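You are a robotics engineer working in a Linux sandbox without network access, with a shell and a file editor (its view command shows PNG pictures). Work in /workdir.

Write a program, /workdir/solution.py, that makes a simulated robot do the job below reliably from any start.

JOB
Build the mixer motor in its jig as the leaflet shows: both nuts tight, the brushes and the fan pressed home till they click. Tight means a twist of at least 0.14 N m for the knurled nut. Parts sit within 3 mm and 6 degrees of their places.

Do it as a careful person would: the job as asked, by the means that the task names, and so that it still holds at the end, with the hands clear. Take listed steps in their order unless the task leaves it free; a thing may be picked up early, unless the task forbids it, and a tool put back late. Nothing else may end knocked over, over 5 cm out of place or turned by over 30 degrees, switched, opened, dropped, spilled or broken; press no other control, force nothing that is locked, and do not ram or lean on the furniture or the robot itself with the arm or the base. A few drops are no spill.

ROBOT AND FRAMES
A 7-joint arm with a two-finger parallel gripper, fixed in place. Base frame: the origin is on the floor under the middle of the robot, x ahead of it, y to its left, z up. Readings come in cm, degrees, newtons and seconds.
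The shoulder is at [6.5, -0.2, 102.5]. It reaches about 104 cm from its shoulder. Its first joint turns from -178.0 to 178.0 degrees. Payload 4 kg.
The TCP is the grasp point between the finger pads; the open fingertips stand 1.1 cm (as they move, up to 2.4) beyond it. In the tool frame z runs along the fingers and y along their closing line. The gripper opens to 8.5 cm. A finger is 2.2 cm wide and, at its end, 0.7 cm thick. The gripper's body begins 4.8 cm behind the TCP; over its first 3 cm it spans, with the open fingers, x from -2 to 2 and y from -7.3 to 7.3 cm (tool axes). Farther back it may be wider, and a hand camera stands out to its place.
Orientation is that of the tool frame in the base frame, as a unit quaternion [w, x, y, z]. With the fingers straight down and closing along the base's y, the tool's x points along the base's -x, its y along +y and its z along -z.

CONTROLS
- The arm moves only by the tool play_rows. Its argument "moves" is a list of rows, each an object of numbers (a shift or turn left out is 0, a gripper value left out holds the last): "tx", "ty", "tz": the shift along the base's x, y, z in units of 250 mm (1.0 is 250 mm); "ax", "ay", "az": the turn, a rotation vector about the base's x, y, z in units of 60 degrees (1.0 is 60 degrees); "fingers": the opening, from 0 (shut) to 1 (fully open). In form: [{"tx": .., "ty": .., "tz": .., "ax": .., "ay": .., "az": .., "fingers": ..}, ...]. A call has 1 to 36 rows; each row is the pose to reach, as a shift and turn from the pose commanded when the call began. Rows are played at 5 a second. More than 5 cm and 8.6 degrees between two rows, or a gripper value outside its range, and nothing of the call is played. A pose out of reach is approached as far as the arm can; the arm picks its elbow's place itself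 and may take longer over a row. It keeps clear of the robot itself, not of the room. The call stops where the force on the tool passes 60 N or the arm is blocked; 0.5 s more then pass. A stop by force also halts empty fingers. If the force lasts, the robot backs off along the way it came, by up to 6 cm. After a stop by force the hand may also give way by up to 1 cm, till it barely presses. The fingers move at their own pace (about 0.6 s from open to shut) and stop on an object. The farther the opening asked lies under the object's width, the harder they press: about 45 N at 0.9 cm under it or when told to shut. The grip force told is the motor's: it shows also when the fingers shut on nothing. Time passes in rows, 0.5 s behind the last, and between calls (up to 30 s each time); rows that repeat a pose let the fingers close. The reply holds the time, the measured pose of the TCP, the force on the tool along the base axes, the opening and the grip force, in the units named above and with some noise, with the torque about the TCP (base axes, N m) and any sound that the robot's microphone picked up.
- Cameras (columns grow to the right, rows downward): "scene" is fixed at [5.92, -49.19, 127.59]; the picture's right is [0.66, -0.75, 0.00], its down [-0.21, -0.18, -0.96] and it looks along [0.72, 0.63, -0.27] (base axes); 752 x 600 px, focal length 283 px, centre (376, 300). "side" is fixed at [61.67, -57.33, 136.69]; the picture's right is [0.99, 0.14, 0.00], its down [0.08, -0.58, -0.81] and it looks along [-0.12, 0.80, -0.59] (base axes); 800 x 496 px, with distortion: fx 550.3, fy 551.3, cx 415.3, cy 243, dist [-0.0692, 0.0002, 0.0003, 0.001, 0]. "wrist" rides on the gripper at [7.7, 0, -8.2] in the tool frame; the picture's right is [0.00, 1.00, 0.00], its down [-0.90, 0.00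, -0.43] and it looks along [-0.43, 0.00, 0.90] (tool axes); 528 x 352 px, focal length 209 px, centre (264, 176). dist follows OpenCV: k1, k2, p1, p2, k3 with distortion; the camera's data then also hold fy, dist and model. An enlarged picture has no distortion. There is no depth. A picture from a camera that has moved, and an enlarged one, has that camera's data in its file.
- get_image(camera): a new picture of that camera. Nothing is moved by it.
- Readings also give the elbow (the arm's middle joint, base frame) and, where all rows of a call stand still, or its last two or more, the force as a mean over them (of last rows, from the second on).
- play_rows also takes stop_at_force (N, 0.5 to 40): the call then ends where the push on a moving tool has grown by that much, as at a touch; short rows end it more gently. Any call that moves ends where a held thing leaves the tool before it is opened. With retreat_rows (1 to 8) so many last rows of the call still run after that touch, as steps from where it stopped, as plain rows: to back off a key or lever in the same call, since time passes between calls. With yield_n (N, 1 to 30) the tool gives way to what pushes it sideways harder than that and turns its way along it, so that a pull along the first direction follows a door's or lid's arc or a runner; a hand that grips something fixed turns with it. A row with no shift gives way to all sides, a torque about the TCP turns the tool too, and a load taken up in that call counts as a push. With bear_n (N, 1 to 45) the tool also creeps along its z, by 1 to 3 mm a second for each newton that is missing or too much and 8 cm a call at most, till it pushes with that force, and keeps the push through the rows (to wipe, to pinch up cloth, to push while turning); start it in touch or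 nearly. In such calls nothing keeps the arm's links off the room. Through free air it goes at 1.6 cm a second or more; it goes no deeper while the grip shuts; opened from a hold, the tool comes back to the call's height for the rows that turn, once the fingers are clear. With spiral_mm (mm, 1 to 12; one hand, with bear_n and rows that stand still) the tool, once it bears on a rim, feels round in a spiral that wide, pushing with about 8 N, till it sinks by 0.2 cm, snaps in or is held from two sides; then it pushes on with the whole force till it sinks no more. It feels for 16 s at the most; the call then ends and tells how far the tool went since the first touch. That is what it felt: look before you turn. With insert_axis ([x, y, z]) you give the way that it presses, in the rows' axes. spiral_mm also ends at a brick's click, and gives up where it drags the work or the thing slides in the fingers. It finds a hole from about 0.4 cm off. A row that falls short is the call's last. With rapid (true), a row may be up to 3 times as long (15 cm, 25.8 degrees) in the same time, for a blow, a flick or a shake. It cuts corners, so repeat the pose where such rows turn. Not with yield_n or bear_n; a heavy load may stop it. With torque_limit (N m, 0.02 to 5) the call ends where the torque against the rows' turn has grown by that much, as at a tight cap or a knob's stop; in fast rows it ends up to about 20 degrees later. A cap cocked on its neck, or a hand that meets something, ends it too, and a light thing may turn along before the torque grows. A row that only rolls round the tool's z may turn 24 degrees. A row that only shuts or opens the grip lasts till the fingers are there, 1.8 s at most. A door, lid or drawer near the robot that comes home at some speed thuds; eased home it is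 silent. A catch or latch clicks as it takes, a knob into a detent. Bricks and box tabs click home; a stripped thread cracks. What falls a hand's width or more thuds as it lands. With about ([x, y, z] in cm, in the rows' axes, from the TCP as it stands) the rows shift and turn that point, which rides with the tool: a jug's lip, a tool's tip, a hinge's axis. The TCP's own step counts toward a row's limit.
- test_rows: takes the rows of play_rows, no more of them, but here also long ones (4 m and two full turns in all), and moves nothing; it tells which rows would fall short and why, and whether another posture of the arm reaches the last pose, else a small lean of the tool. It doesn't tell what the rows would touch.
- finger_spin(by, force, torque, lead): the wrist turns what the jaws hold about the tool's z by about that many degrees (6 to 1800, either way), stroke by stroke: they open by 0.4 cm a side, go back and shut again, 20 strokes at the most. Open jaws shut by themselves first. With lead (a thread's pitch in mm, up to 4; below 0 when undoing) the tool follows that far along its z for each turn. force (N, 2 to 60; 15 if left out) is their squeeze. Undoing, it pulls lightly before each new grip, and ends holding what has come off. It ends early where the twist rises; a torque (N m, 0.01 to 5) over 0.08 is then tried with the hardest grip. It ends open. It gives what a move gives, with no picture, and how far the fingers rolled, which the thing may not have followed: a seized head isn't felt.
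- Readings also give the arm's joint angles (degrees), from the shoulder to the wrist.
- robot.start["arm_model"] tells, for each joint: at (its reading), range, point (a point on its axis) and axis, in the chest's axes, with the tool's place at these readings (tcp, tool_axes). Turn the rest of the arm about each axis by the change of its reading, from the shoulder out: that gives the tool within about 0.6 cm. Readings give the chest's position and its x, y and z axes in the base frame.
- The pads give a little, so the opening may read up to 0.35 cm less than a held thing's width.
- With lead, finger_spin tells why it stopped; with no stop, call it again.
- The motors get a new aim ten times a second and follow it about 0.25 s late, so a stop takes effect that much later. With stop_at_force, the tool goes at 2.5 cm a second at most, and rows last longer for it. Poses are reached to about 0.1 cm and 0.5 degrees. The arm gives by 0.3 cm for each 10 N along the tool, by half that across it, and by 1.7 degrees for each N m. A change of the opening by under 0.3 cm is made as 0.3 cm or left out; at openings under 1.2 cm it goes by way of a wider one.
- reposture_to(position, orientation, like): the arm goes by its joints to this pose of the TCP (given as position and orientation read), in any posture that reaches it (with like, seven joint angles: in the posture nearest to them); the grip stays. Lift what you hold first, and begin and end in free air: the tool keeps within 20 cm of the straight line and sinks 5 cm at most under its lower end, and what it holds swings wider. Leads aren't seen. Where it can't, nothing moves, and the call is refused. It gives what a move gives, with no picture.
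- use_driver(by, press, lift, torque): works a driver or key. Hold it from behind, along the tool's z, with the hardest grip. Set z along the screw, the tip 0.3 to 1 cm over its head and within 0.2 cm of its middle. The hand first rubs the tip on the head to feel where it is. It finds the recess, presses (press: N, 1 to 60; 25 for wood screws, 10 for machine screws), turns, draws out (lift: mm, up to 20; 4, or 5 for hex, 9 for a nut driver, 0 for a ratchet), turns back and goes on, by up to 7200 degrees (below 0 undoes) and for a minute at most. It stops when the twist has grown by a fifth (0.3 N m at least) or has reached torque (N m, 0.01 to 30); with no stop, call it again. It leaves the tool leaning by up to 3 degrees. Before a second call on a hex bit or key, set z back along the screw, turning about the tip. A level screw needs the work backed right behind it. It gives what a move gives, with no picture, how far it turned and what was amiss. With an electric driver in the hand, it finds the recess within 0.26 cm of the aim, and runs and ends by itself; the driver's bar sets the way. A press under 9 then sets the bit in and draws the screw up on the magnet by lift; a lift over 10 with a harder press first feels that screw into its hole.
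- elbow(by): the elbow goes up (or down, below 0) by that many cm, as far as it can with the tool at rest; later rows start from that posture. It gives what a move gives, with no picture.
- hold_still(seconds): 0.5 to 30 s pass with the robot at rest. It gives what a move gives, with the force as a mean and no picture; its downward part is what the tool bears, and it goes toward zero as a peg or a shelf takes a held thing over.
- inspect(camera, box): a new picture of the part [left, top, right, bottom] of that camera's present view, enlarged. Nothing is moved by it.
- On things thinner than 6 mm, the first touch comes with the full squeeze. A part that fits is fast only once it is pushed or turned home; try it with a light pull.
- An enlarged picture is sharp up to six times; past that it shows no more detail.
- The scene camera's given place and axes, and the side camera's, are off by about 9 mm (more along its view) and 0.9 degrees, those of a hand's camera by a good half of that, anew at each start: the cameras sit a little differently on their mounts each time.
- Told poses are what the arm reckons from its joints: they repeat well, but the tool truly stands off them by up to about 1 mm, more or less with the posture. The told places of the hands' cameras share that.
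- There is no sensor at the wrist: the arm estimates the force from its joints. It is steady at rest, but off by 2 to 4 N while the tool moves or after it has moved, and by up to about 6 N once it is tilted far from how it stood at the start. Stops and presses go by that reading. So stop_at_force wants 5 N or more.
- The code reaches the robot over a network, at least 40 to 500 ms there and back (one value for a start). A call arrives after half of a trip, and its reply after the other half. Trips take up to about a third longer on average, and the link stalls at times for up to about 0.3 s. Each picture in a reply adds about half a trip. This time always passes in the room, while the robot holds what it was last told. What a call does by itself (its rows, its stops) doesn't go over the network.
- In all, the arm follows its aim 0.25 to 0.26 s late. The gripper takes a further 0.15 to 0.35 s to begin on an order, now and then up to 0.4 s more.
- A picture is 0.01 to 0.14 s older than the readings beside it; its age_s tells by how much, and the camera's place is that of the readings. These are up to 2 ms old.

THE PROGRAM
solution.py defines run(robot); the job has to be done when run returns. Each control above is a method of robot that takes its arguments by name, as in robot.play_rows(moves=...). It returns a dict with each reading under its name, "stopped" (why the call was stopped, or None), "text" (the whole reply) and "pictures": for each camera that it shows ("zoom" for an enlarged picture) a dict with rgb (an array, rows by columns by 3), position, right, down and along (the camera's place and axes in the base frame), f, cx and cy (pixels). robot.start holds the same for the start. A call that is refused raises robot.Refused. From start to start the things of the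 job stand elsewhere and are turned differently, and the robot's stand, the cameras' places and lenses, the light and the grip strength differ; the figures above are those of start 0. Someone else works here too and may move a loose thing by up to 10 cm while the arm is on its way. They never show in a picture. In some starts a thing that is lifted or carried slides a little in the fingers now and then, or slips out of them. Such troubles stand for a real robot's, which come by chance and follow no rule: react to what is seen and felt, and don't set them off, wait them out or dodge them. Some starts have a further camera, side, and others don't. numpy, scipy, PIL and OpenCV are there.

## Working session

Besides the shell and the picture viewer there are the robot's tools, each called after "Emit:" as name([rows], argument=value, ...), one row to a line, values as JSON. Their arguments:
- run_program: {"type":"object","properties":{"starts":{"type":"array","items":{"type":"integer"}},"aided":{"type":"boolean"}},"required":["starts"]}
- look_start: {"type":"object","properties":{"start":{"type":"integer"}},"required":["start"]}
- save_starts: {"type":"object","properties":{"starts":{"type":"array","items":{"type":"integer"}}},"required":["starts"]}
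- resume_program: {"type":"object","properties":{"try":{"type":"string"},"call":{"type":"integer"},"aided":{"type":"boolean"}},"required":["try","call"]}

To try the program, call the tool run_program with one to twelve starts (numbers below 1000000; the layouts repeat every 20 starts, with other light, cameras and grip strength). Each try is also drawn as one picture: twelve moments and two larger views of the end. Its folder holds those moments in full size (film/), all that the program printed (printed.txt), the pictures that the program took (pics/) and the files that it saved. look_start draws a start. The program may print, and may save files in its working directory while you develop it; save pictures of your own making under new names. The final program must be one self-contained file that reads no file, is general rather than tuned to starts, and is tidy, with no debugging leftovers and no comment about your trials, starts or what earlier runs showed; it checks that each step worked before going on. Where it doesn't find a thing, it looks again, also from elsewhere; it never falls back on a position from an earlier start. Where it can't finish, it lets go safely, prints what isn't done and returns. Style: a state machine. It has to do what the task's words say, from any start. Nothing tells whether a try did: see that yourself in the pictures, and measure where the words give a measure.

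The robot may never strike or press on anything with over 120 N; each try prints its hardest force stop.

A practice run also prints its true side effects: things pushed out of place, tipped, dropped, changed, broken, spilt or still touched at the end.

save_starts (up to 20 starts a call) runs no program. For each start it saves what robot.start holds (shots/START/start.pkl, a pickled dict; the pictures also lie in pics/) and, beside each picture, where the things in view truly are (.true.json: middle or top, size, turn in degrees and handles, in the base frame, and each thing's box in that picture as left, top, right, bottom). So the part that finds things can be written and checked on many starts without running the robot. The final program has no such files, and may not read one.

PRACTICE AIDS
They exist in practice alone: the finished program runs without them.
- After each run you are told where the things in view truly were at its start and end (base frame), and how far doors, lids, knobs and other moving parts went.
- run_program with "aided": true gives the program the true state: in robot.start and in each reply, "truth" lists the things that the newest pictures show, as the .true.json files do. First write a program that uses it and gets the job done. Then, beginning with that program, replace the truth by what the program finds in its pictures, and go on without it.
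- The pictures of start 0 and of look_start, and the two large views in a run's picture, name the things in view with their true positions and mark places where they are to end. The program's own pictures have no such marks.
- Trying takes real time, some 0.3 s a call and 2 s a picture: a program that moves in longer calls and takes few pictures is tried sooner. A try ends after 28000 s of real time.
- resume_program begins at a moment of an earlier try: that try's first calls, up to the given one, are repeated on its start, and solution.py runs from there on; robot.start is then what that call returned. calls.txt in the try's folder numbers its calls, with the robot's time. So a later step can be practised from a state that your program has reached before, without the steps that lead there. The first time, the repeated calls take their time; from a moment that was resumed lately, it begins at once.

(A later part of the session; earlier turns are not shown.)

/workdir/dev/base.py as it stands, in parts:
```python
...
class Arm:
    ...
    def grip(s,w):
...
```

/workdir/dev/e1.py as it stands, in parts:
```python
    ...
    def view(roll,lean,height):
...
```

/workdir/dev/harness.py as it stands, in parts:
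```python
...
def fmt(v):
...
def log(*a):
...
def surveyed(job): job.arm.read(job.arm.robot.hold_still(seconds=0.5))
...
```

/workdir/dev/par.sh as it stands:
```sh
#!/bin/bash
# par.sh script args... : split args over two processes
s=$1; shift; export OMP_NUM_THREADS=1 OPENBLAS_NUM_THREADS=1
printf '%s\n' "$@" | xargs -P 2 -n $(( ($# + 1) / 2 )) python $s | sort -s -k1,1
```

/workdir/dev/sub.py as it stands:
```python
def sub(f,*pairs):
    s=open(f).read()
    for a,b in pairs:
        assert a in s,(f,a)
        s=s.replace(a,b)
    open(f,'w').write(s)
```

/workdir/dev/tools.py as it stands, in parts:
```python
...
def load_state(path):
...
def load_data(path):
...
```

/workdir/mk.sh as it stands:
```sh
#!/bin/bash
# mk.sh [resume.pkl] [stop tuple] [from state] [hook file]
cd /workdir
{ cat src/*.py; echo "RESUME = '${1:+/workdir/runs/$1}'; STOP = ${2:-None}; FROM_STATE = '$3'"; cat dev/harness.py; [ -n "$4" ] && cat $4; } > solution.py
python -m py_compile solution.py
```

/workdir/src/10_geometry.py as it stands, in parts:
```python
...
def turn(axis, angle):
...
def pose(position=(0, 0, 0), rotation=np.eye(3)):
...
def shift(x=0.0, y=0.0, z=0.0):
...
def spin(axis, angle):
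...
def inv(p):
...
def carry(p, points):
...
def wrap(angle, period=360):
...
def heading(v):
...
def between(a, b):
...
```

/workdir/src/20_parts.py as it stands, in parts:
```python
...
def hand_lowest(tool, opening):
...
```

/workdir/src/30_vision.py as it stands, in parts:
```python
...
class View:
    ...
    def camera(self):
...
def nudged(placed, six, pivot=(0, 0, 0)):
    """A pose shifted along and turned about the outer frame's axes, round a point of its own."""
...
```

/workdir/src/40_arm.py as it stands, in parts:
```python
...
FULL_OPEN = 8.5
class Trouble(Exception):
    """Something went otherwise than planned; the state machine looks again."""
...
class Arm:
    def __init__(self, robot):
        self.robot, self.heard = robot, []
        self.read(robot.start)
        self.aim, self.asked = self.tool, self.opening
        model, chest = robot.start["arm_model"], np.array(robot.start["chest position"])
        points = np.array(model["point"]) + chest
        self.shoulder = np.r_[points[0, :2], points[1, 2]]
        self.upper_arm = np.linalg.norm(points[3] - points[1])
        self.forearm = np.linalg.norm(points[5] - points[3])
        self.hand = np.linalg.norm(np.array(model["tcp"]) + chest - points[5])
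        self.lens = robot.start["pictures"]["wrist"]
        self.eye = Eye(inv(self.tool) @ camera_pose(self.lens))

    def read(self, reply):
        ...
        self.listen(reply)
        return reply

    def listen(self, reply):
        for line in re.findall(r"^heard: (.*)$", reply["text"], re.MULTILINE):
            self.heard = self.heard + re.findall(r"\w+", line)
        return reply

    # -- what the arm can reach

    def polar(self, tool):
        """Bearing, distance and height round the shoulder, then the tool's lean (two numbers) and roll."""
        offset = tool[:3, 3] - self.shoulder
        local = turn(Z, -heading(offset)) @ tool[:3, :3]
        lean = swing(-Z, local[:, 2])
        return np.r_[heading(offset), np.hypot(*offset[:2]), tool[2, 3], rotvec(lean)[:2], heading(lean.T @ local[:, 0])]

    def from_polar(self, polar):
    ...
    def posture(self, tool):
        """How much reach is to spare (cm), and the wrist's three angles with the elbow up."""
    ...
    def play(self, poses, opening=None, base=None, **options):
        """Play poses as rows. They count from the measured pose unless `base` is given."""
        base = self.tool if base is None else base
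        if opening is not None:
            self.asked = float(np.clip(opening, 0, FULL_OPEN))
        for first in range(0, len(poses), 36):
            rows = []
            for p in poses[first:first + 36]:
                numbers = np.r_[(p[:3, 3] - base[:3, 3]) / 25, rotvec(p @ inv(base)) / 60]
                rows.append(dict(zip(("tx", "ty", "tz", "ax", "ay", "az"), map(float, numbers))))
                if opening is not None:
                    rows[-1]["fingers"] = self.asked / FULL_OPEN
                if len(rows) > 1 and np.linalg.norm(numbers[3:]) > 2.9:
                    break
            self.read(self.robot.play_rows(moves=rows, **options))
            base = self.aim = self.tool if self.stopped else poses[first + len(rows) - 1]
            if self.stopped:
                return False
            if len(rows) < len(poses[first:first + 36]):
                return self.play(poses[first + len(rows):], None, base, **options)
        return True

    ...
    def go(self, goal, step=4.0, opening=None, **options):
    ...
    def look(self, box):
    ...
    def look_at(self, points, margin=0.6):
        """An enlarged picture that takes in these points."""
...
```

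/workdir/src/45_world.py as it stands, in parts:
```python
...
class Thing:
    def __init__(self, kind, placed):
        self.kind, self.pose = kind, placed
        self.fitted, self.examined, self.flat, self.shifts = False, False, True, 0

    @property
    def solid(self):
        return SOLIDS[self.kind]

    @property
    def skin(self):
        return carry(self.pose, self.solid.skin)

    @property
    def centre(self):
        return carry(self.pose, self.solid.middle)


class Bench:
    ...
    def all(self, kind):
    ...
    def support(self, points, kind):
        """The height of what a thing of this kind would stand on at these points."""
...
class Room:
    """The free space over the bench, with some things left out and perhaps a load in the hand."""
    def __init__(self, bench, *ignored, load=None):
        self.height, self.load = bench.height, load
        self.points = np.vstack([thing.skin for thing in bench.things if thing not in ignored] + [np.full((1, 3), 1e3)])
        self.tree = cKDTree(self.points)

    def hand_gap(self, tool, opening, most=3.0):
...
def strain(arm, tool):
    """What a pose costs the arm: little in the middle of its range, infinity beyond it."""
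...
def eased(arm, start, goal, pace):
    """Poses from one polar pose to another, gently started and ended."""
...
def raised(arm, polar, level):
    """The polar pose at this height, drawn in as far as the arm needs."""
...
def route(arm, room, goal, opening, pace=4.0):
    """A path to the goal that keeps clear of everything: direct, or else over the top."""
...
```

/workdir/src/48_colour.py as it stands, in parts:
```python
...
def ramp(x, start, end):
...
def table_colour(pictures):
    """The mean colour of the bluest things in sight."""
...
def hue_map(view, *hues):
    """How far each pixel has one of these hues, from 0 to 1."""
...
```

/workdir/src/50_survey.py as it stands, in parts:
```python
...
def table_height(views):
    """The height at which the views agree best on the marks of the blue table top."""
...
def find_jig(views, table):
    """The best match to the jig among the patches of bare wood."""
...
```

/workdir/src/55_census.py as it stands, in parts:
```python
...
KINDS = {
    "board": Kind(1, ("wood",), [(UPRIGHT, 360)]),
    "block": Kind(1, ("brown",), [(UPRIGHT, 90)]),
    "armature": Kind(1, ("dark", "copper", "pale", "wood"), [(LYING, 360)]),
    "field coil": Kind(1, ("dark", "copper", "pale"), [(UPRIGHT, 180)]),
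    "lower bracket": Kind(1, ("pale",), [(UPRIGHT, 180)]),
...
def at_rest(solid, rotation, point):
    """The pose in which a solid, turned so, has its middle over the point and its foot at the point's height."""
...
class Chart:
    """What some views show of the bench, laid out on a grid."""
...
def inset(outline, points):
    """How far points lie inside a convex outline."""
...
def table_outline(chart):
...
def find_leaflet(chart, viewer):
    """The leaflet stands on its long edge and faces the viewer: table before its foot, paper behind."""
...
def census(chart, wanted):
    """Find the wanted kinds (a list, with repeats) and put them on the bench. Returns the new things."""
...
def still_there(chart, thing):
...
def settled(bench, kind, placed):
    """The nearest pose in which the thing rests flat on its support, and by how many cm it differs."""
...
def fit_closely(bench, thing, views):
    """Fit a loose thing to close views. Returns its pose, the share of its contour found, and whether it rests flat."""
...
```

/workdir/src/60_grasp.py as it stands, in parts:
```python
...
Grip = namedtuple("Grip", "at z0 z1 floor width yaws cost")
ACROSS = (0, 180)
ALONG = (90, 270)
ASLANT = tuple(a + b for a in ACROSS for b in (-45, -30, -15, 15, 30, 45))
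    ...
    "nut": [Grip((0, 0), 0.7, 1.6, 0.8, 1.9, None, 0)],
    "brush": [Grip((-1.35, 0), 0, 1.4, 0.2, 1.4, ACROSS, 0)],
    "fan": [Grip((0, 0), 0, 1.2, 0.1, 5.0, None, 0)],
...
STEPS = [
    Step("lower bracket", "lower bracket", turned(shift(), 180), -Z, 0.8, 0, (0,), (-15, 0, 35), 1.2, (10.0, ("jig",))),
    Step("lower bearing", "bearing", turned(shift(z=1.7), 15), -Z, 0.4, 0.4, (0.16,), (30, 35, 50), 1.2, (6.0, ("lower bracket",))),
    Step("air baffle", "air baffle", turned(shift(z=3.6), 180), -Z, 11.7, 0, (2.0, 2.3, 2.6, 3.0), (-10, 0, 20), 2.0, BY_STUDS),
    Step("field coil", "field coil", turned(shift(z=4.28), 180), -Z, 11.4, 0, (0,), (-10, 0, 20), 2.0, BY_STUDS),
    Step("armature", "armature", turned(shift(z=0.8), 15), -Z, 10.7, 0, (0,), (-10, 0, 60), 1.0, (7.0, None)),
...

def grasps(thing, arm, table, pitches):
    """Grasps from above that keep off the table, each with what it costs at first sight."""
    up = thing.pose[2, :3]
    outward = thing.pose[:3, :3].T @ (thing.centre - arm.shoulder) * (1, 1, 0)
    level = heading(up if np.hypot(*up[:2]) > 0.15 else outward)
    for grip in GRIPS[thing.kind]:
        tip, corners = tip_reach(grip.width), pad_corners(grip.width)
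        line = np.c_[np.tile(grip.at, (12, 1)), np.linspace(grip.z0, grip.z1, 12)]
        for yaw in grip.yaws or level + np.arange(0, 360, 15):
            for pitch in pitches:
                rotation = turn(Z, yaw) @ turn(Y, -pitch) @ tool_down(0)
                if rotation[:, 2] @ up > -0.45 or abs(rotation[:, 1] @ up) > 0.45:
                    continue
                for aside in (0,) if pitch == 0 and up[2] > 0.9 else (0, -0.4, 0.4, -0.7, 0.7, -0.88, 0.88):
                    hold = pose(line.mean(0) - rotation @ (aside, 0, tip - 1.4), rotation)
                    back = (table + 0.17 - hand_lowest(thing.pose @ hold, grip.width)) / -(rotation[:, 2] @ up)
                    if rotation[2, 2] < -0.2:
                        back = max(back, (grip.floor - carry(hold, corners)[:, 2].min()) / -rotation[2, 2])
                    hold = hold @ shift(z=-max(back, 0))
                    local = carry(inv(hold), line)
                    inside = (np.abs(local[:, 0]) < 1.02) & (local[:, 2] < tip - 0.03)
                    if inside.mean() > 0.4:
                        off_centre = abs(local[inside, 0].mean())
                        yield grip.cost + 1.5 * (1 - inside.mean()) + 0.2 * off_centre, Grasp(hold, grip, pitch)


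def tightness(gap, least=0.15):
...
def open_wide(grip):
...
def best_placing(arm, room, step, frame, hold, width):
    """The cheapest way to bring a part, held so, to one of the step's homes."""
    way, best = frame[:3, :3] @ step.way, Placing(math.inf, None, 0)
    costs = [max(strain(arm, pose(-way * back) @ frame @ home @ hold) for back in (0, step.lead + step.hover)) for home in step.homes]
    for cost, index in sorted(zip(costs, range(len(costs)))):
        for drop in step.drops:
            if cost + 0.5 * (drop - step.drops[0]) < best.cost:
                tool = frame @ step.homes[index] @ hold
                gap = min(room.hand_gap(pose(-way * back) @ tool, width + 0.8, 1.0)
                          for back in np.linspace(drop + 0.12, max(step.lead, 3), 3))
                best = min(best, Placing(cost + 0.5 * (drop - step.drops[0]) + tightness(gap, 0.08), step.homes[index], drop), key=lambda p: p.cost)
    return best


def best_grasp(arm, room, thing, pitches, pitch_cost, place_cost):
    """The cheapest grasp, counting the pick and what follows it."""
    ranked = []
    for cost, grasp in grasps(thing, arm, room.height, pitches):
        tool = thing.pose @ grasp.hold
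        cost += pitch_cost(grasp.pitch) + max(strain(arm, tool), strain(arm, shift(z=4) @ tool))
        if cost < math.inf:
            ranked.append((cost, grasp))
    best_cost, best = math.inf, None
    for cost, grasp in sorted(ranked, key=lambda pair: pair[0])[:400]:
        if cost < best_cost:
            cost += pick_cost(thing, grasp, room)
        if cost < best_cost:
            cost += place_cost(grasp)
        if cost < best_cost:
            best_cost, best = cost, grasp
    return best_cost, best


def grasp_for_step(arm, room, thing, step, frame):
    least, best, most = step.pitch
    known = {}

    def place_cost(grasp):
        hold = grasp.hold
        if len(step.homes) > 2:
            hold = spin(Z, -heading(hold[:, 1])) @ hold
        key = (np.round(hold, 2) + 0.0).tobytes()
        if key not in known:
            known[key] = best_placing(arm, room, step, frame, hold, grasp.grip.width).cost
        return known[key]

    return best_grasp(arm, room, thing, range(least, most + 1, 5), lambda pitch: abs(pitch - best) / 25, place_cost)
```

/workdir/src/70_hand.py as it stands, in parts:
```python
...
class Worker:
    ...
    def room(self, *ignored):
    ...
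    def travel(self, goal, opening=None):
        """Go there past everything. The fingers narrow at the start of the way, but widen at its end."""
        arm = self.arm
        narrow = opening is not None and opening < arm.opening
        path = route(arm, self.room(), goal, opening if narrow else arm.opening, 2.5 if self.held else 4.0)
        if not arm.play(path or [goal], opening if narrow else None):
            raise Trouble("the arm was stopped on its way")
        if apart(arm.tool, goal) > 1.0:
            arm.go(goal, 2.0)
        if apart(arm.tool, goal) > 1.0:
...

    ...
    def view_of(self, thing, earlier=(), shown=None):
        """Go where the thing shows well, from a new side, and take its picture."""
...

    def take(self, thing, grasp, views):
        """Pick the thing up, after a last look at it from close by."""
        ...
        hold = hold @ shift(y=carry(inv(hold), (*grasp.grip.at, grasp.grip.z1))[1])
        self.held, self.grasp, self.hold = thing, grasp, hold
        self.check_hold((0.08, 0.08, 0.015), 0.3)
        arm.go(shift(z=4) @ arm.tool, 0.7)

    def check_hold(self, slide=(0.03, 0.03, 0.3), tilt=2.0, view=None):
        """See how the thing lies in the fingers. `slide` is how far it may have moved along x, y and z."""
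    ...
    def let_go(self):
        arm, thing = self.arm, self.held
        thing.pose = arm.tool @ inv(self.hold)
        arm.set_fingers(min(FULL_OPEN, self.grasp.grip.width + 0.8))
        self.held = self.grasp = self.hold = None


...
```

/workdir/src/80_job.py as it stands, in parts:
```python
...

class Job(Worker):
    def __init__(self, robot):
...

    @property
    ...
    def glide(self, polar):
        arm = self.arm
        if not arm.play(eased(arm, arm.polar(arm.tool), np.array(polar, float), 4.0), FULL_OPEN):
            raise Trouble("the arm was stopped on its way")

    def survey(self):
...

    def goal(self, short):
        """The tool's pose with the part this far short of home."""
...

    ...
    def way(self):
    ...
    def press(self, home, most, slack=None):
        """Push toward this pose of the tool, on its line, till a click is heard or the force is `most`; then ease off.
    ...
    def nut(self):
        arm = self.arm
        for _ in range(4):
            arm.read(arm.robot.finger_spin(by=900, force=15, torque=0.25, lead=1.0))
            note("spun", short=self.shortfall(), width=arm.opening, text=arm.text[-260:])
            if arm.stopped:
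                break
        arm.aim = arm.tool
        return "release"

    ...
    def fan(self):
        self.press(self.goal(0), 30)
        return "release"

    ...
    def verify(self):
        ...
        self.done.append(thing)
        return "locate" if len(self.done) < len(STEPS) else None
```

```bash
cd /workdir && python - <<'E'
exec(open('dev/sub.py').read())
sub('src/60_grasp.py',
("""    "brush": [Grip((-1.35, 0), 0, 1.4, 0.2, 1.4, ACROSS, 0)],""",
 """    "brush": [Grip((-1.35, 0), 0, 1.4, 0.2, 1.4, ACROSS, 0), Grip((0, 0), 0.3, 1.1, 0.2, 3.4, ALONG, 2)],"""),
('''def grasps(thing, arm, table, pitches):
    """Grasps from above that keep off the table, each with what it costs at first sight."""''',
'''def grasps(thing, arm, table, pitches, floors):
    """Grasps from above that keep off the table, and off the grips' floors if asked, each with its cost."""'''),
("if rotation[2, 2] < -0.2:","if floors and rotation[2, 2] < -0.2:"),
('''def best_grasp(arm, room, thing, pitches, pitch_cost, place_cost):
    """The cheapest grasp, counting the pick and what follows it."""
    ranked = []
    for cost, grasp in grasps(thing, arm, room.height, pitches):
        tool = thing.pose @ grasp.hold
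        cost += pitch_cost(grasp.pitch) + max(strain(arm, tool), strain(arm, shift(z=4) @ tool))
''','''def best_grasp(arm, room, thing, candidates, place_cost):
    """The cheapest of these grasps, counting the pick and what follows it."""
    ranked = []
    for cost, grasp in candidates:
        tool = thing.pose @ grasp.hold
        cost += max(strain(arm, tool), strain(arm, shift(z=4) @ tool), strain(arm, tool @ shift(z=-4.5)))
'''),
("""    return best_grasp(arm, room, thing, range(least, most + 1, 5), lambda pitch: abs(pitch - best) / 25, place_cost)""",
"""    candidates = grasps(thing, arm, room.bench.support(thing.centre, thing.kind), range(least, most + 1, 5), True)
    return best_grasp(arm, room, thing, [(cost + abs(grasp.pitch - best) / 25, grasp) for cost, grasp in candidates], place_cost)"""),
)
sub('src/45_world.py',("self.height, self.load = bench.height, load","self.bench, self.height, self.load = bench, bench.height, load"))
E
cat > src/62_staging.py <<'E'


# ---------------------------------------------------------------- putting a thing down for a better grasp

class Staging:
    """Ways to put a thing down on bare table. `sequel` tells what it then costs to go on with it."""

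    def __init__(self, arm, bench, thing, sequel):
        self.arm, self.bench, self.thing, self.sequel = arm, bench, thing, sequel
        self.room, self.sequels, self.known = Room(bench, thing), {}, {}
        self.taken = cKDTree(np.vstack([other.skin for other in bench.things + bench.mirages if other is not thing])[:, :2])
        self.spots = self.free_spots()

    def free_spots(self):
        """Points with room round them within easy reach, well apart, each with its cost."""
        arm, jig = self.arm, self.bench.all("jig")[0]
        polar = np.array([(bearing, distance) for bearing in np.arange(-40, 100, 2.0) for distance in range(40, 68, 2)])
        angle = np.radians(polar[:, 0])
        points = arm.shoulder[:2] + polar[:, 1:] * np.c_[np.cos(angle), np.sin(angle)]
        clear = self.taken.query(points)[0] - min(self.thing.solid.size, 4.5)
        edge = inset(self.bench.outline, points) - min(self.thing.solid.size, 4.5)
        costs = (3 * ramp(clear, 5.5, 0.8) + 2 * ramp(edge, 10, 2) + ramp(np.abs(polar[:, 1] - 54), 5, 16)
                 + ramp(np.linalg.norm(points - jig.centre[:2], axis=1), 18, 8)
                 + np.linalg.norm(points - self.thing.centre[:2], axis=1) / 50)
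        spots = []
        for i in np.argsort(costs):
            if clear[i] > 0.8 and edge[i] > 2 and len(spots) < 6 and all(math.dist(points[i], p[:2]) > 6 for _, p in spots):
                spots.append((costs[i], np.r_[points[i], self.bench.height]))
        return spots

    def after(self, index, placed):
        lying = abs(placed[2, 2]) < 0.5
        key = (index, round(placed[2, 2]), round(heading(placed[:, 2]) / 30) % 12 if lying else 0)
        if key not in self.sequels:
            self.sequels[key] = self.sequel(Thing(self.thing.kind, placed))
        return self.sequels[key]

    def best(self, hold, width):
        """The cheapest resting pose for the thing, held so, and its cost."""
        arm, solid, options = self.arm, self.thing.solid, []
        attitudes = {round(rest[2, 2]) for rest, _ in KINDS[self.thing.kind].rests}
        for quarter in range(0, 360, 90):
            rotation = turn(hold[:3, 1] * (1, 1, 0), quarter)
            if round(rotation[2, 2]) in attitudes and (rotation @ hold[:3, 2])[2] < -0.45:
                for index, (cost, point) in enumerate(self.spots):
                    first = at_rest(solid, rotation, point)
                    if hand_lowest(first @ hold, width + 0.8) > self.bench.height - 0.1:
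                        for yaw in range(0, 360, 30):
                            placed = nudged(first, (0, 0, 0, 0, 0, yaw), solid.middle)
                            options.append((cost + strain(arm, placed @ hold), index, placed))
        best_cost, best = math.inf, None
        for cost, index, placed in sorted(options, key=lambda option: option[0]):
            if cost < best_cost:
                footprint, tool = carry(placed, solid.skin[::5]), placed @ hold
                if self.taken.query(footprint[:, :2])[0].min() < 0.8 or inset(self.bench.outline, footprint).min() < 1.5:
                    continue
                cost += strain(arm, tool @ shift(z=-4.5)) + 2 * tightness(self.room.hand_gap(tool, min(width + 0.8, FULL_OPEN), 1.0), 0.5)
            if cost < best_cost:
                cost += self.after(index, placed)
            if cost < best_cost:
                best_cost, best = cost, placed
        return best_cost, best

    def grasp(self):
        """The cheapest grasp with which to shift the thing, and its cost."""
        def place_cost(grasp):
            hold = grasp.hold
            if grasp.grip.yaws is None and not any(grasp.grip.at):
                hold = spin(Z, -heading(hold[:, 1])) @ hold
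            key = (np.round(hold, 1) + 0.0).tobytes()
            if key not in self.known:
                self.known[key] = self.best(hold, grasp.grip.width)[0]
            return self.known[key]

        thing = self.thing
        candidates = grasps(thing, self.arm, self.bench.support(thing.centre, thing.kind), range(-180, 180, 10), False)
        leaning = [(cost + between((thing.pose @ grasp.hold)[:3, 2], -Z) / 50, grasp) for cost, grasp in candidates]
        return best_grasp(self.arm, self.room, thing, leaning, place_cost)


def lies_on(upper, lower):
    """Whether a thing that does not rest flat has some of its body right over the other."""
    if upper.flat or np.linalg.norm(upper.centre - lower.centre) > upper.solid.size + lower.solid.size:
        return False
    above, below = upper.skin, lower.skin
    distance, nearest = cKDTree(below[:, :2]).query(above[:, :2])
    near = distance < 0.3
    return bool(near.any() and above[near, 2].mean() > below[nearest[near], 2].mean())


def crowds(thing, frame):
    """Whether a loose thing lies where the lower bracket is to stand."""
    return bool((np.abs(carry(inv(frame), thing.skin)[:, :2]) < (5.3, 3.2)).all(1).any())
E
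python - <<'E'
s=open('/workdir/src/80_job.py').read()
a=s.index("class Job(Worker):"); b=s.index("    def goal(self, short):")
new='''RINGS = ((42, -8, 18), (53, -13, 15), (62, -18, 13))       # distance, lean and spacing of the survey's views
FAIR = 4.0                                                 # a grasp that costs more is worth a regrasp


class Job(Worker):
    def __init__(self, robot):
        super().__init__(robot)
        self.jig = self.part = self.views = self.chosen = self.placing = self.bias = None
        self.done, self.staging = [], False
        self.troubles = self.searches = 0

    @property
    def step(self):
        return STEPS[len(self.done)]

    @property
    def frame(self):
        """The motor's frame: that of the lower bracket, once it stands in the jig."""
        return self.done[0].pose if self.done else self.jig.pose @ shift(z=1.0)

    def advance(self, state):
        """Run one state. Returns the next one."""
        try:
            return getattr(self, state)()
        except (Trouble, self.arm.robot.Refused) as trouble:
            note(f"TROUBLE in {state}: {trouble}")
            self.troubles += 1
            return "recover" if self.troubles <= 10 else None

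    def recover(self):
        arm = self.arm
        if self.held and arm.gripped is None:
            self.bench.things.remove(self.held)
            self.held = None
            return "survey"
        if self.held:
            raise RuntimeError("recover with a thing in the hand")
        return "choose" if self.bench else "survey"

    # -- finding things

    def glide(self, polar):
        """Move through the free air high over the bench."""
        arm = self.arm
        for _ in range(4):
            if arm.play(eased(arm, arm.polar(arm.tool), np.array(polar, float), 4.0), FULL_OPEN):
                return
            if not arm.shied:
                break
        raise Trouble("the arm was stopped on its way")

    def survey(self):
        """Take pictures all over the table; each new search does so from other places."""
        arm, level = self.arm, self.arm.shoulder[2] + 4.5
        if self.bench:
            self.travel(arm.from_polar(raised(arm, arm.polar(arm.tool), level)))
        self.views, span = [], (-34, 104)
        for ring, (distance, lean, spacing) in enumerate(RINGS):
            bearings = np.arange(span[1] - self.searches * 0.4 % 1 * spacing, span[0] - spacing / 2, -spacing)
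            for bearing in bearings[::-1] if ring == 1 else bearings:
                self.glide([bearing, distance - 2 * (self.searches % 3), level, 0, lean, 0])
                self.views.append(arm.look([132, 12 - 6 * ring, 396, 188 - 6 * ring]))
                surveyed(self)
            if ring == 0:
                if arm.eye.table is None:
                    arm.eye.table = table_colour([view.rgb for view in self.views])
                seen = [b for b, view in zip(bearings, self.views) if hue_map(view, "table")[:120, 130:400].mean() > 0.1]
                span = (min(seen), max(seen)) if seen else span
        self.searches += 1
        return "take_stock" if self.bench else "calibrate"

    def calibrate(self):
        """Find the jig, and with it the true place of the hand camera."""
        arm, views = self.arm, []
        placed = find_jig(self.views, table_height(self.views))
        if placed is None:
            raise Trouble("the jig is not in sight")
        jig = Thing("jig", placed)
        bearing, top = arm.polar(placed)[0], placed[:3, 3] + 1.8 * Z
        for roll, lean, height in ((-120, (0, 0), 22), (-120, (0, 0), 36), (0, (0, 0), 36), (0, (0, 0), 22),
                                   (0, (30, 0), 21), (0, (-30, 0), 21), (0, (0, -28), 21), (120, (0, 0), 22)):
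            rotation = arm.from_polar([bearing, 1, 0, *lean, roll])[:3, :3]
            self.glide(arm.polar(pose(top + rotation[:, 2] * height / rotation[2, 2], rotation)))
            views.append(arm.look_at(jig.skin[::20], 2.0))
        jig.pose, misfit = calibrate(arm.eye, views, placed)
        note("calibrated", jig=jig.pose[:3, 3], misfit=misfit)
        if misfit > 0.12:
            raise Trouble("the views of the jig disagree")
        self.jig, self.bench = jig, Bench(jig.pose[2, 3])
        self.bench.things.append(jig)
        self.bench.outline = table_outline(Chart(self.bench, self.views, jig.centre, 62))
        return "take_stock"

    def missing(self):
        return [kind for kind in KINDS for _ in range(KINDS[kind].count - len(self.bench.all(kind)))]

    def take_stock(self):
        """Strike out what is no longer in its place, and find what is missing."""
        bench = self.bench
        if not bench.all("leaflet"):
            bench.things += find_leaflet(Chart(bench, self.views, self.jig.centre, 70, 0.8), self.arm.shoulder)
        chart = Chart(bench, self.views, self.jig.centre, 62)
        bench.things = [thing for thing in bench.things if thing.fitted or thing.kind not in KINDS or still_there(chart, thing)]
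        if self.searches > 2:
            bench.mirages = []
        new = census(chart, self.missing())
        stock(self, new)
        self.views = None
        return "survey" if self.searches == 1 and (self.missing() or not bench.all("leaflet")) else "choose"

    def examine(self, thing):
        """Look at a loose thing from close by, to see just how it lies."""
        views = [self.view_of(thing)]
        views.append(self.view_of(thing, views))
        placed, share, flat = fit_closely(self.bench, thing, views)
        note("located", thing, placed, share, views, flat=flat)
        if share < 0.33:
            self.bench.things.remove(thing)
            self.bench.mirages.append(thing)
            raise Trouble(f"the {thing.kind} is not where it was seen")
        thing.pose, thing.flat, thing.examined = placed, flat, True

    # -- choosing what to pick up, and how

    def choose(self):
        if len(self.done) == len(STEPS):
            return None
        loose = [thing for thing in self.bench.loose() if thing.kind == self.step.kind]
        if len(loose) < sum(step.kind == self.step.kind for step in STEPS[len(self.done):]) and self.bench.mirages and not self.searches:
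            return "survey"
        if not loose:
            return "survey" if self.searches < 5 else None
        self.part = min(loose, key=lambda thing: np.linalg.norm(thing.centre - self.jig.centre) - 30 * thing.shifts)
        self.examine(self.part)
        return "plan"

    def step_cost(self, thing, *ignored):
        return grasp_for_step(self.arm, self.room(thing, *ignored), thing, self.step, self.frame)

    def stage(self, thing):
        """Where to shift a thing: the step's part so that the step can follow, any other out of the way."""
        def sequel(shifted):
            if thing is self.part:
                return min(self.step_cost(shifted, thing)[0], 12 - 3 * shifted.pose[2, 2])
            distance = np.linalg.norm(shifted.centre - self.part.centre)
            return 6 * ramp(distance, 16, 8) + (1 - shifted.pose[2, 2]) * (thing.kind not in ("armature", "sleeve"))

        return Staging(self.arm, self.bench, thing, sequel)

    def neighbours(self, thing):
        """The other loose things, the nearest first, each with its distance."""
        tree = cKDTree(thing.skin)
        others = [(tree.query(other.skin)[0].min(), other) for other in self.bench.loose() if other is not thing]
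        return sorted(others, key=lambda pair: pair[0])

    def way_to_shift(self, thing, chain=()):
        """The thing and a grasp to shift it by; or, if others hinder that, one of them and a grasp for that."""
        near = [other for distance, other in self.neighbours(thing) if distance < 6 and other not in chain]
        loads = [other for other in near if lies_on(other, thing)]
        if not loads and thing.shifts < 3:
            grasp = self.stage(thing).grasp()[1]
            if grasp:
                return thing, grasp
        for other in (loads or near)[:3] if len(chain) < 2 else ():
            found = self.way_to_shift(other, (*chain, thing))
            if found:
                return found
        return None

    def next_move(self):
        """What to pick up next, by which grasp, and whether it is only to be shifted."""
        part, loose = self.part, self.bench.loose()
        for thing in loose if not self.done else ():
            found = thing is not part and crowds(thing, self.frame) and self.way_to_shift(thing, (part,))
            if found:
                return (*found, True)
        cost, grasp = self.step_cost(part)
        ready = grasp and (part.flat or part.shifts > 1) and not any(lies_on(other, part) for other in loose if other is not part)
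        if ready and (cost < FAIR or part.shifts):
            return part, grasp, False
        if part.shifts and not grasp:
            for thing in sorted(loose, key=lambda thing: min(np.linalg.norm(thing.centre - at.centre) for at in (part, self.jig)))[1:5]:
                found = self.step_cost(part, thing)[1] and self.way_to_shift(thing, (part,))
                if found:
                    return (*found, True)
        found = self.way_to_shift(part)
        if found:
            return (*found, True)
        if grasp:
            return part, grasp, False
        raise Trouble(f"there is no way to grasp the {part.kind}")

    def plan(self):
        """Settle on the next move, looking closely at whatever the hand or the thing would pass narrowly."""
        doubtful = [other for distance, other in self.neighbours(self.part) if distance < 1.0 and not other.examined]
        if not doubtful:
            thing, grasp, self.staging = self.next_move()
            self.chosen = (thing, grasp)
            tools = [thing.pose @ grasp.hold @ shift(z=-back) for back in (0, 2, 4.5)]
            doubtful = [other for other in self.bench.loose() if not other.examined
                        and (other is thing or min(hand_gap(tool, open_wide(grasp.grip), other.skin) for tool in tools) < 0.9)]
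            note("grasp", kind=thing.kind, staging=self.staging, pitch=grasp.pitch, hold=grasp.hold[:3, 3], polar=self.arm.polar(tools[0]))
        for other in doubtful:
            self.examine(other)
        return "plan" if doubtful else "pick"

    def pick(self):
        self.take(*self.chosen)
        return "set_down" if self.staging else "bring"

    def set_down(self):
        """Put the thing in the hand down on bare table."""
        arm, thing = self.arm, self.held
        self.check_hold()
        cost, placed = self.stage(thing).best(self.hold, self.grasp.grip.width)
        if placed is None:
            raise Trouble(f"there is no room to put the {thing.kind} down")
        note("set down", cost=cost, at=placed[:3, 3], polar=arm.polar(placed @ self.hold))
        self.travel(shift(z=3) @ placed @ self.hold)
        self.check_hold()
        goal = placed @ self.hold
        goal[2, 3] += max(0.0, self.bench.height + 0.12 - hand_lowest(goal, self.grasp.grip.width))
        arm.go(shift(z=0.7) @ goal, 0.5, stop_at_force=9)
        arm.go(shift(z=0.5) @ goal, 0.2)
        arm.go(goal, 0.1, stop_at_force=7)
        self.let_go()
        thing.examined, thing.flat, thing.shifts = False, True, thing.shifts + 1
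        arm.go(arm.tool @ shift(z=-4.5), 0.8)
        return "choose"

    # -- fitting a part

'''
s=s[:a].rstrip('\n')+'\n'+new+s[b:]
s=s.replace('''        return "locate" if len(self.done) < len(STEPS) else None''','''        self.troubles, self.searches = 0, 1
        return "choose"''')
open('/workdir/src/80_job.py','w').write(s)
exec(open('/workdir/dev/sub.py').read())
sub('/workdir/src/80_job.py',("""        if len(loose) < sum(step.kind == self.step.kind for step in STEPS[len(self.done):]) and self.bench.mirages and not self.searches:
            return "survey"
""",""),
("""        if self.held and arm.gripped is None:
""","""        if self.lost and not self.held:
            return "survey"
        if self.held and arm.gripped is None:
"""),
("""            self.bench.mirages.append(thing)
""","""            self.bench.mirages.append(thing)
            self.lost = True
"""),
("self.done, self.staging = [], False","self.done, self.staging, self.lost = [], False, False"),
("        self.views = None\n","        self.views, self.lost = None, False\n"),
)
sub('/workdir/src/40_arm.py',
("self.robot, self.heard = robot, []","self.robot, self.heard, self.gripped = robot, [], None"),
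("""    # -- what the arm can reach
""","""    @property
    def shied(self):
        \"\"\"Whether the last move ended only because the arm came near the robot's own stand.\"\"\"
        return "robot's body" in (self.stopped or "")

    # -- what the arm can reach
"""),
("""            base = self.aim = self.tool if self.stopped else poses[first + len(rows) - 1]
""","""            base = self.aim = self.tool if self.stopped else poses[first + len(rows) - 1]
            if self.gripped is not None and (self.opening < self.asked + 0.1 or "left" in (self.stopped or "")):
                note("LOST", text=self.text)
                self.gripped = None
                raise Trouble("the part slipped out of the fingers")
"""))
sub('/workdir/src/70_hand.py',
("""        path = route(arm, self.room(), goal, opening if narrow else arm.opening, 2.5 if self.held else 4.0)
        if not arm.play(path or [goal], opening if narrow else None):
            raise Trouble("the arm was stopped on its way")
""","""        for _ in range(4):
            path = route(arm, self.room(), goal, opening if narrow else arm.opening, 2.5 if self.held else 4.0)
            if arm.play(path or [goal], opening if narrow else None) or not arm.shied:
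                break
        if arm.stopped:
            raise Trouble("the arm was stopped on its way")
"""),
("def take(self, thing, grasp, views):","def take(self, thing, grasp):"),
("""        self.held, self.grasp, self.hold = thing, grasp, hold
""","""        self.held, self.grasp, self.hold, arm.gripped = thing, grasp, hold, arm.opening
"""),
("""        thing.pose = arm.tool @ inv(self.hold)
        arm.set""","""        thing.pose, arm.gripped = arm.tool @ inv(self.hold), None
        arm.set"""))
sub('/workdir/src/80_job.py',("""        arm = self.arm
        for _ in range(4):
            arm.read(arm.robot.finger_spin""","""        arm = self.arm
        arm.gripped = None
        for _ in range(4):
            arm.read(arm.robot.finger_spin"""),("self.press(self.goal(0), 30)","self.press(self.goal(0), 50)"))
E
cat > dev/t_plan.py <<'E'
exec(open('/workdir/dev/tools.py').read())
import time
class Rb: start=pickle.load(open('/workdir/shots/0/start.pkl','rb')); Refused=KeyError
def note(*a,**k): pass
for p in sys.argv[1:]:
    d=load_data(p); views=d['survey']; d['eye'].table=table_colour([v.rgb for v in views])
    job=Job(Rb); job.arm.shoulder=d['shoulder']; job.jig=Thing('jig',d['jig']); b=job.bench=Bench(d['jig'][2,3]); b.things=[job.jig]
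    b.outline=table_outline(Chart(b,views,job.jig.centre,62)); b.things+=d['things']; out=[]
    for t in b.loose():
        t.pose[2,3]+=b.height-72; t.flat=min(t.tilt,abs(t.tilt-90))<1
        if t.flat: t.pose=settled(b,t.kind,t.pose)[0]
    while len(job.done)<14:
        t0=time.time()
        job.part=min([t for t in b.loose() if t.kind==job.step.kind],key=lambda t:np.linalg.norm(t.centre-job.jig.centre)-30*t.shifts)
        try: th,g,st=job.next_move()
        except Trouble as e: out.append(f'!!{job.step.kind}'); th=job.part; th.pose=job.frame@job.step.homes[0]; th.fitted=True; job.done.append(th); continue
        r=job.arm.polar(pose(th.centre))[1]
        if st:
            c,at=job.stage(th).best(g.hold,g.grip.width); th.pose=at; th.flat=True; th.shifts+=1
            out.append(f'[{th.kind[:5]} r{r:.0f}>{job.arm.polar(at)[1]:.0f} p{g.pitch} c{c:.1f} {time.time()-t0:.0f}s]')
        else:
            c=job.step_cost(th)[0]; pl=best_placing(job.arm,job.room(th),job.step,job.frame,g.hold,g.grip.width); th.pose=job.frame@pl.home; th.fitted=True; job.done.append(th)
            out.append(f'{th.kind[:3]}{c:.1f}'+(f'p{g.pitch}' if g.pitch else ''))
    print(p[-2:],' '.join(out),flush=True)
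E
time dev/par.sh dev/t_plan.py runs/037_start2[03456789]
```

```text
20 low0.1 bea1.1p35 air0.8 fie0.0 [armat r77>62 p90 c3.9 43s] arm2.2p50 sle0.1 sle0.1 upp3.3p5 bea0.5 nut0.3 nut1.2 bru1.4 bru0.3 fan0.3
23 [upper r63>66 p10 c1.4 1s] low0.1 bea1.0p35 air0.8 [field r77>66 p20 c2.8 8s] fie0.1 arm2.5p55 sle0.1 sle0.1 upp0.1 bea0.5 nut0.3 [nut r73>66 p10 c1.1 3s] nut0.3 bru0.3 [brush r74>64 p10 c9.8 7s] [brush r64>64 p0 c9.5 10s] [brush r64>64 p0 c9.5 10s] !!brush fan0.3
26 low0.2 bea1.1p35 air0.9 fie0.4p5 !!armature sle0.1 sle0.1 upp0.1 bea0.4 nut0.6 nut0.3 bru1.1 [brush r72>62 p10 c0.9 1s] bru0.4 [fan r74>64 p10 c1.1 3s] fan0.3
27 low0.2 bea1.0p35 air0.9 fie0.2 [armat r47>68 p-90 c4.3 43s] arm2.5p50 sle0.1 sle0.3p5 upp0.1 bea0.5 nut0.3 nut0.3 bru0.3 bru1.7 [fan r45>58 p-10 c1.1 8s] fan0.3Traceback (most recent call last):
  File "/workdir/dev/t_plan.py", line 22, in <module>
    c=job.step_cost(th)[0]; pl=best_placing(job.arm,job.room(th),job.step,job.frame,g.hold,g.grip.width); th.pose=job.frame@pl.home; th.fitted=True; job.done.append(th)
                                                                                                                  ~~~~~~~~~^~~~~~~~
ValueError: matmul: Input operand 1 does not have enough dimensions (has 0, gufunc core with signature (n?,k),(k,m?)->(n?,m?) requires 1)
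Traceback (most recent call last):
  File "/workdir/dev/t_plan.py", line 22, in <module>
    c=job.step_cost(th)[0]; pl=best_placing(job.arm,job.room(th),job.step,job.frame,g.hold,g.grip.width); th.pose=job.frame@pl.home; th.fitted=True; job.done.append(th)
                                                                                                                  ~~~~~~~~~^~~~~~~~
ValueError: matmul: Input operand 1 does not have enough dimensions (has 0, gufunc core with signature (n?,k),(k,m?)->(n?,m?) requires 1)

real	2m0.477s
user	3m35.508s
sys	0m0.383s
```

```bash
cd /workdir && python - <<'E'
exec(open('dev/sub.py').read())
sub('src/60_grasp.py',
("""    costs = [max(strain(arm, pose(-way * back) @ frame @ home @ hold) for back in (0, step.lead + step.hover)) for home in step.homes]
""","""    homes = [home @ spin(Z, -heading(hold[:, 1])) for home in step.homes] if step.kind in ROUND else step.homes
    costs = [max(strain(arm, pose(-way * back) @ frame @ home @ hold) for back in (0, step.lead + step.hover)) for home in homes]
"""),
("tool = frame @ step.homes[index] @ hold","tool = frame @ homes[index] @ hold"),
("tightness(gap, 0.08), step.homes[index], drop)","tightness(gap, 0.08), homes[index], drop)"),
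("        if len(step.homes) > 2:\n","        if step.kind in ROUND:\n"),
("ACROSS = (0, 180)\n",'ROUND = ("bearing", "armature", "sleeve", "nut")\nACROSS = (0, 180)\n'),
)
sub('src/62_staging.py',("if grasp.grip.yaws is None and not any(grasp.grip.at):","if self.thing.kind in ROUND:"))
E
cat > dev/t_dbg.py <<'E'
exec(open('/workdir/dev/tools.py').read())
class Rb: start=pickle.load(open('/workdir/shots/0/start.pkl','rb')); Refused=KeyError
print(Rb.start['arm_model']['range'])
for p in sys.argv[1:]:
    d=load_data(p); job=Job(Rb); arm=job.arm; job.jig=Thing('jig',d['jig']); b=job.bench=Bench(d['jig'][2,3]); b.things=[job.jig]
    fr=job.frame; print(p[-2:],'jig',arm.polar(fr)[:2],'yaw rel',round(wrap(heading(fr[:,1])-arm.polar(fr)[0],180)))
    for i,s in enumerate(STEPS[:11]): t=Thing(s.kind,fr@s.homes[0]); b.things.append(t)
    room=Room(b); out=[]
    for s in STEPS[11:13]:
        th=Thing('brush',pose((50,0,72)))
        for c,g in grasps(th,arm,72,[0],True):
            if g.grip.width<2:
                tool=fr@s.homes[0]@g.hold; out.append((round(arm.polar(tool)[5]),round(arm.posture(tool)[0],1),round(min(room.hand_gap(pose(-fr[:3,:3]@s.way*k)@tool,2.2,1.0) for k in (0.92,2,3)),2)))
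    print('   ',out)
E
python dev/t_dbg.py runs/037_start2[03456789] | sed 's/np.float64//g'; grep -h "placing" runs/03[0-6]*/log.txt | cut -c1-120 | tail -8
```

```text
[[-175.0, 175.0], [-126.0, 126.0], [-175.0, 175.0], [2.0, 145.0], [-175.0, 175.0], [-117.0, 117.0], [-175.0, 175.0]]
20 jig [29.683 50.399] yaw rel -30
    [(-32, 20.8, 1.0), (148, 20.8, 1.0), (153, (16.1), 1.0), (-27, (16.1), 1.0)]
23 jig [59.424 57.329] yaw rel -15
    [(-16, (17.5), 1.0), (164, (17.5), 1.0), (166, (9.0), 1.0), (-14, (9.0), 1.0)]
24 jig [56.473 46.367] yaw rel -12
    [(-13, (18.1), 1.0), (167, (18.1), 1.0), (169, 19.3, 1.0), (-11, 19.3, 1.0)]
25 jig [49.837 50.736] yaw rel -5
    [(-6, 20.9, 1.0), (174, 20.9, 1.0), (175, (15.3), 1.0), (-5, (15.3), 1.0)]
26 jig [49.905 50.695] yaw rel -5
    [(-5, 20.9, 1.0), (175, 20.9, 1.0), (176, (15.3), 1.0), (-4, (15.3), 1.0)]
27 jig [55.341 51.388] yaw rel -10
    [(-11, 20.7, 1.0), (169, 20.7, 1.0), (170, (14.7), 1.0), (-10, (14.7), 1.0)]
28 jig [44.206 50.631] yaw rel 1
    [(1, 20.9, 1.0), (-179, 20.9, 1.0), (-179, (15.3), 1.0), (1, (15.3), 1.0)]
29 jig [49.011 60.631] yaw rel -4
    [(-4, (14.5), 1.0), (176, (14.5), 1.0), (176, (5.7), 1.0), (-4, (5.7), 1.0)]
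[453] placing cost=1.10 drop=0.80 polar=[ 27.53  54.31  88.1   -0.01   0.06 152.31]
[503] placing cost=0.00 drop=0.80 polar=[ 32.72  46.57  87.97   0.21  -0.58 -33.1 ]
[561] placing cost=0.00 drop=0 polar=[29.87 50.47 92.39  0.52 -0.21 27.66]
[454] placing cost=1.10 drop=0.80 polar=[ 27.47  54.42  88.08  -0.2   -0.13 152.27]
[556] placing cost=0.00 drop=0.80 polar=[ 32.68  46.63  88.01   0.19  -0.15 -33.08]
[455] placing cost=1.10 drop=0.80 polar=[ 27.49  54.36  88.12   0.4    0.32 152.31]
[452] placing cost=1.10 drop=0.80 polar=[ 27.46  54.41  88.05  -0.05   0.03 152.4 ]
[506] placing cost=0.00 drop=0.80 polar=[ 32.68  46.63  88.08  -0.12  -0.6  -33.18]
```

```bash
cd /workdir && cat > /tmp/j.py <<'E'
exec(open('/workdir/dev/tools.py').read())
for f in sorted(glob.glob('/workdir/runs/036_start0/s*.pkl')+glob.glob('/workdir/runs/035_start0/s*.pkl')):
    j=load_state(f); print(f[-32:],j.arm.polar(j.arm.tool).round(),j.arm.joints)
E
python /tmp/j.py | cut -c1-150 | head -24
cat > dev/h_t.py <<'E'
def hook(job, state):
    arm = job.arm
    for bearing, r in ((58, 54), (58, 64), (30, 54)):
        cur = arm.polar(arm.tool)
        arm.play(eased(arm, cur, np.array([bearing, r, 97, 0, 0, 0.]), 4)); cur = np.array([bearing, r, 97, 0, 0, 0.])
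        for roll in (150, 170, 185, 200, 90, -90, -170, -185, 0):
            goal = np.array([bearing, r, 97, 0, 0, roll], float)
            arm.play(eased(arm, cur, goal, 4)); cur = goal
            log(bearing, r, roll, fmt(arm.polar(arm.tool)), arm.joints, arm.robot.calls)
E
./mk.sh "" None "" dev/h_t.py
```

```text
s/035_start0/s0440_11_locate.pkl [25. 49. 98. -0. 15. 35.] [19.9, 40.1, -11.3, 63.2, 6.5, 92.2, 30.6]
uns/035_start0/s0445_11_pick.pkl [  5.  52.  78.   0. -45.  36.] [9.2, 45.8, 5.6, 133.9, 4.6, -44.5, 29.5]
ns/035_start0/s0454_11_bring.pkl [  6.  58.  79.  -0.  -0. -10.] [10.6, 51.9, 8.6, 74.9, -8.2, 53.6, -4.1]
s/035_start0/s0457_11_insert.pkl [ 26.  57.  88.   0.   0. 154.] [8.5, 48.1, -35.0, 72.7, 27.3, 67.6, 135.1]
uns/035_start0/s0462_11_plug.pkl [ 27.  56.  88.   0.  -0. 153.] [8.3, 47.1, -35.2, 74.9, 27.2, 66.0, 134.2]
s/036_start0/s0440_11_locate.pkl [25. 49. 98. -0. 15. 35.] [19.9, 40.1, -11.3, 63.2, 6.5, 92.2, 30.6]
uns/036_start0/s0445_11_pick.pkl [  5.  52.  78.   0. -45.  36.] [9.2, 46.2, 5.8, 134.2, 4.8, -45.7, 29.3]
ns/036_start0/s0451_11_bring.pkl [ 6. 58. 79.  0.  0. -9.] [10.1, 52.0, 7.9, 74.8, -7.8, 53.8, -3.8]
s/036_start0/s0454_11_insert.pkl [ 26.  57.  88.  -0.   0. 153.] [8.7, 48.6, -35.3, 72.2, 28.0, 67.9, 134.4]
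uns/036_start0/s0460_11_plug.pkl [ 27.  56.  88.  -0.  -0. 153.] [8.3, 47.3, -35.7, 74.8, 28.0, 66.5, 133.8]
ns/036_start0/s0466_11_pinch.pkl [ 27.  55.  92.  -0.  -0. 153.] [8.0, 43.7, -37.1, 74.0, 26.3, 70.6, 134.1]
s/036_start0/s0486_11_verify.pkl [31. 53. 92. -0.  0. 47.] [-1.9, 55.9, -72.2, 78.4, 52.6, 82.5, 9.4]
s/036_start0/s0491_12_locate.pkl [ 30.  51.  95.  -1. -15. -71.] [-3.5, 31.4, -50.7, 97.7, 35.6, 50.9, -101.9]
uns/036_start0/s0496_12_pick.pkl [-5. 58. 82. -0. 15. 36.] [-22.2, 70.0, -55.9, 49.7, 46.7, 93.5, 13.0]
ns/036_start0/s0505_12_bring.pkl [-5. 55. 79.  0.  0. 19.] [-31.4, 61.6, -53.7, 80.9, 51.9, 63.9, -16.5]
s/036_start0/s0507_12_insert.pkl [ 35.  44.  88.  -0.  -0. -35.] [0.9, 40.5, -54.2, 100.4, 38.7, 59.1, -69.9]
uns/036_start0/s0514_12_plug.pkl [ 34.  45.  88.  -0.  -1. -34.] [0.6, 40.9, -53.9, 99.7, 38.9, 58.9, -69.0]
ns/036_start0/s0526_12_pinch.pkl [ 33.  46.  92.  -0.  -1. -34.] [-1.2, 39.4, -57.0, 94.3, 36.3, 65.9, -65.8]
s/036_start0/s0544_12_verify.pkl [29. 48. 92. -0. -0. 48.] [-8.5, 51.6, -73.8, 89.5, 50.7, 77.7, 6.3]
s/036_start0/s0549_13_locate.pkl [ 34.  43.  94.  -1. -30. -72.] [-3.2, 12.9, -44.1, 127.8, 44.8, 17.3, -116.3]
```

Emit:
run_program(starts=[23], aided=true)

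```text
start 23: the program ran to its end; ended at 105 s after 36 calls; force stops 0; side effects: none; picture: runs/041_start23/film.png
truly, at the start (base frame, cm): lower bracket middle [20.1, 60.5, 80.3], turned -160.0 degrees; sealed bearing middle [46.5, 38.8, 73.7], turned -45.0 degrees; mixer armature middle [37.5, 59.9, 73.8], turned 75.0 degrees; air baffle middle [5.9, 68.6, 72.8], turned -45.0 degrees; field coil middle [43.4, 67.3, 75.6], turned 142.0 degrees; upper bracket middle [42.4, 52.0, 73.7], turned -149.0 degrees; sealed bearing middle [50.8, 34.5, 73.7], turned -45.0 degrees; spacer sleeve middle [19.5, 50.3, 74.1], turned -149.0 degrees; spacer sleeve middle [33.4, 36.5, 74.1], turned -144.0 degrees; knurled nut middle [24.2, 49.5, 72.8], turned -159.0 degrees; carbon brush middle [59.4, 37.2, 72.7], turned -50.0 degrees; knurled nut middle [62.6, 46.0, 72.8], turned -173.0 degrees; carbon brush middle [66.2, 43.6, 72.7], turned -30.0 degrees; cooling fan middle [56.3, 18.0, 72.8], turned -105.0 degrees; drilled block middle [18.2, 74.8, 73.2], turned -45.0 degrees
truly, at the end (base frame, cm): lower bracket middle [20.1, 60.5, 80.3], turned -160.0 degrees; sealed bearing middle [46.5, 38.8, 73.7], turned -45.0 degrees; mixer armature middle [37.5, 59.9, 73.8], turned 75.0 degrees; air baffle middle [5.9, 68.6, 72.8], turned -45.0 degrees; field coil middle [43.4, 67.3, 75.6], turned 142.0 degrees; upper bracket middle [42.4, 52.0, 73.7], turned -149.0 degrees; sealed bearing middle [50.8, 34.5, 73.7], turned -45.0 degrees; spacer sleeve middle [19.5, 50.3, 74.1], turned -149.0 degrees; spacer sleeve middle [33.4, 36.5, 74.1], turned -144.0 degrees; knurled nut middle [24.2, 49.5, 72.8], turned -159.0 degrees; carbon brush middle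 [59.4, 37.2, 72.7], turned -50.0 degrees; knurled nut middle [62.6, 46.0, 72.8], turned -173.0 degrees; carbon brush middle [66.2, 43.6, 72.7], turned -30.0 degrees; cooling fan middle [56.3, 18.0, 72.8], turned -105.0 degrees; parts board middle [48.3, 32.1, 73.0], turned -45.0 degrees
done 0 None
```

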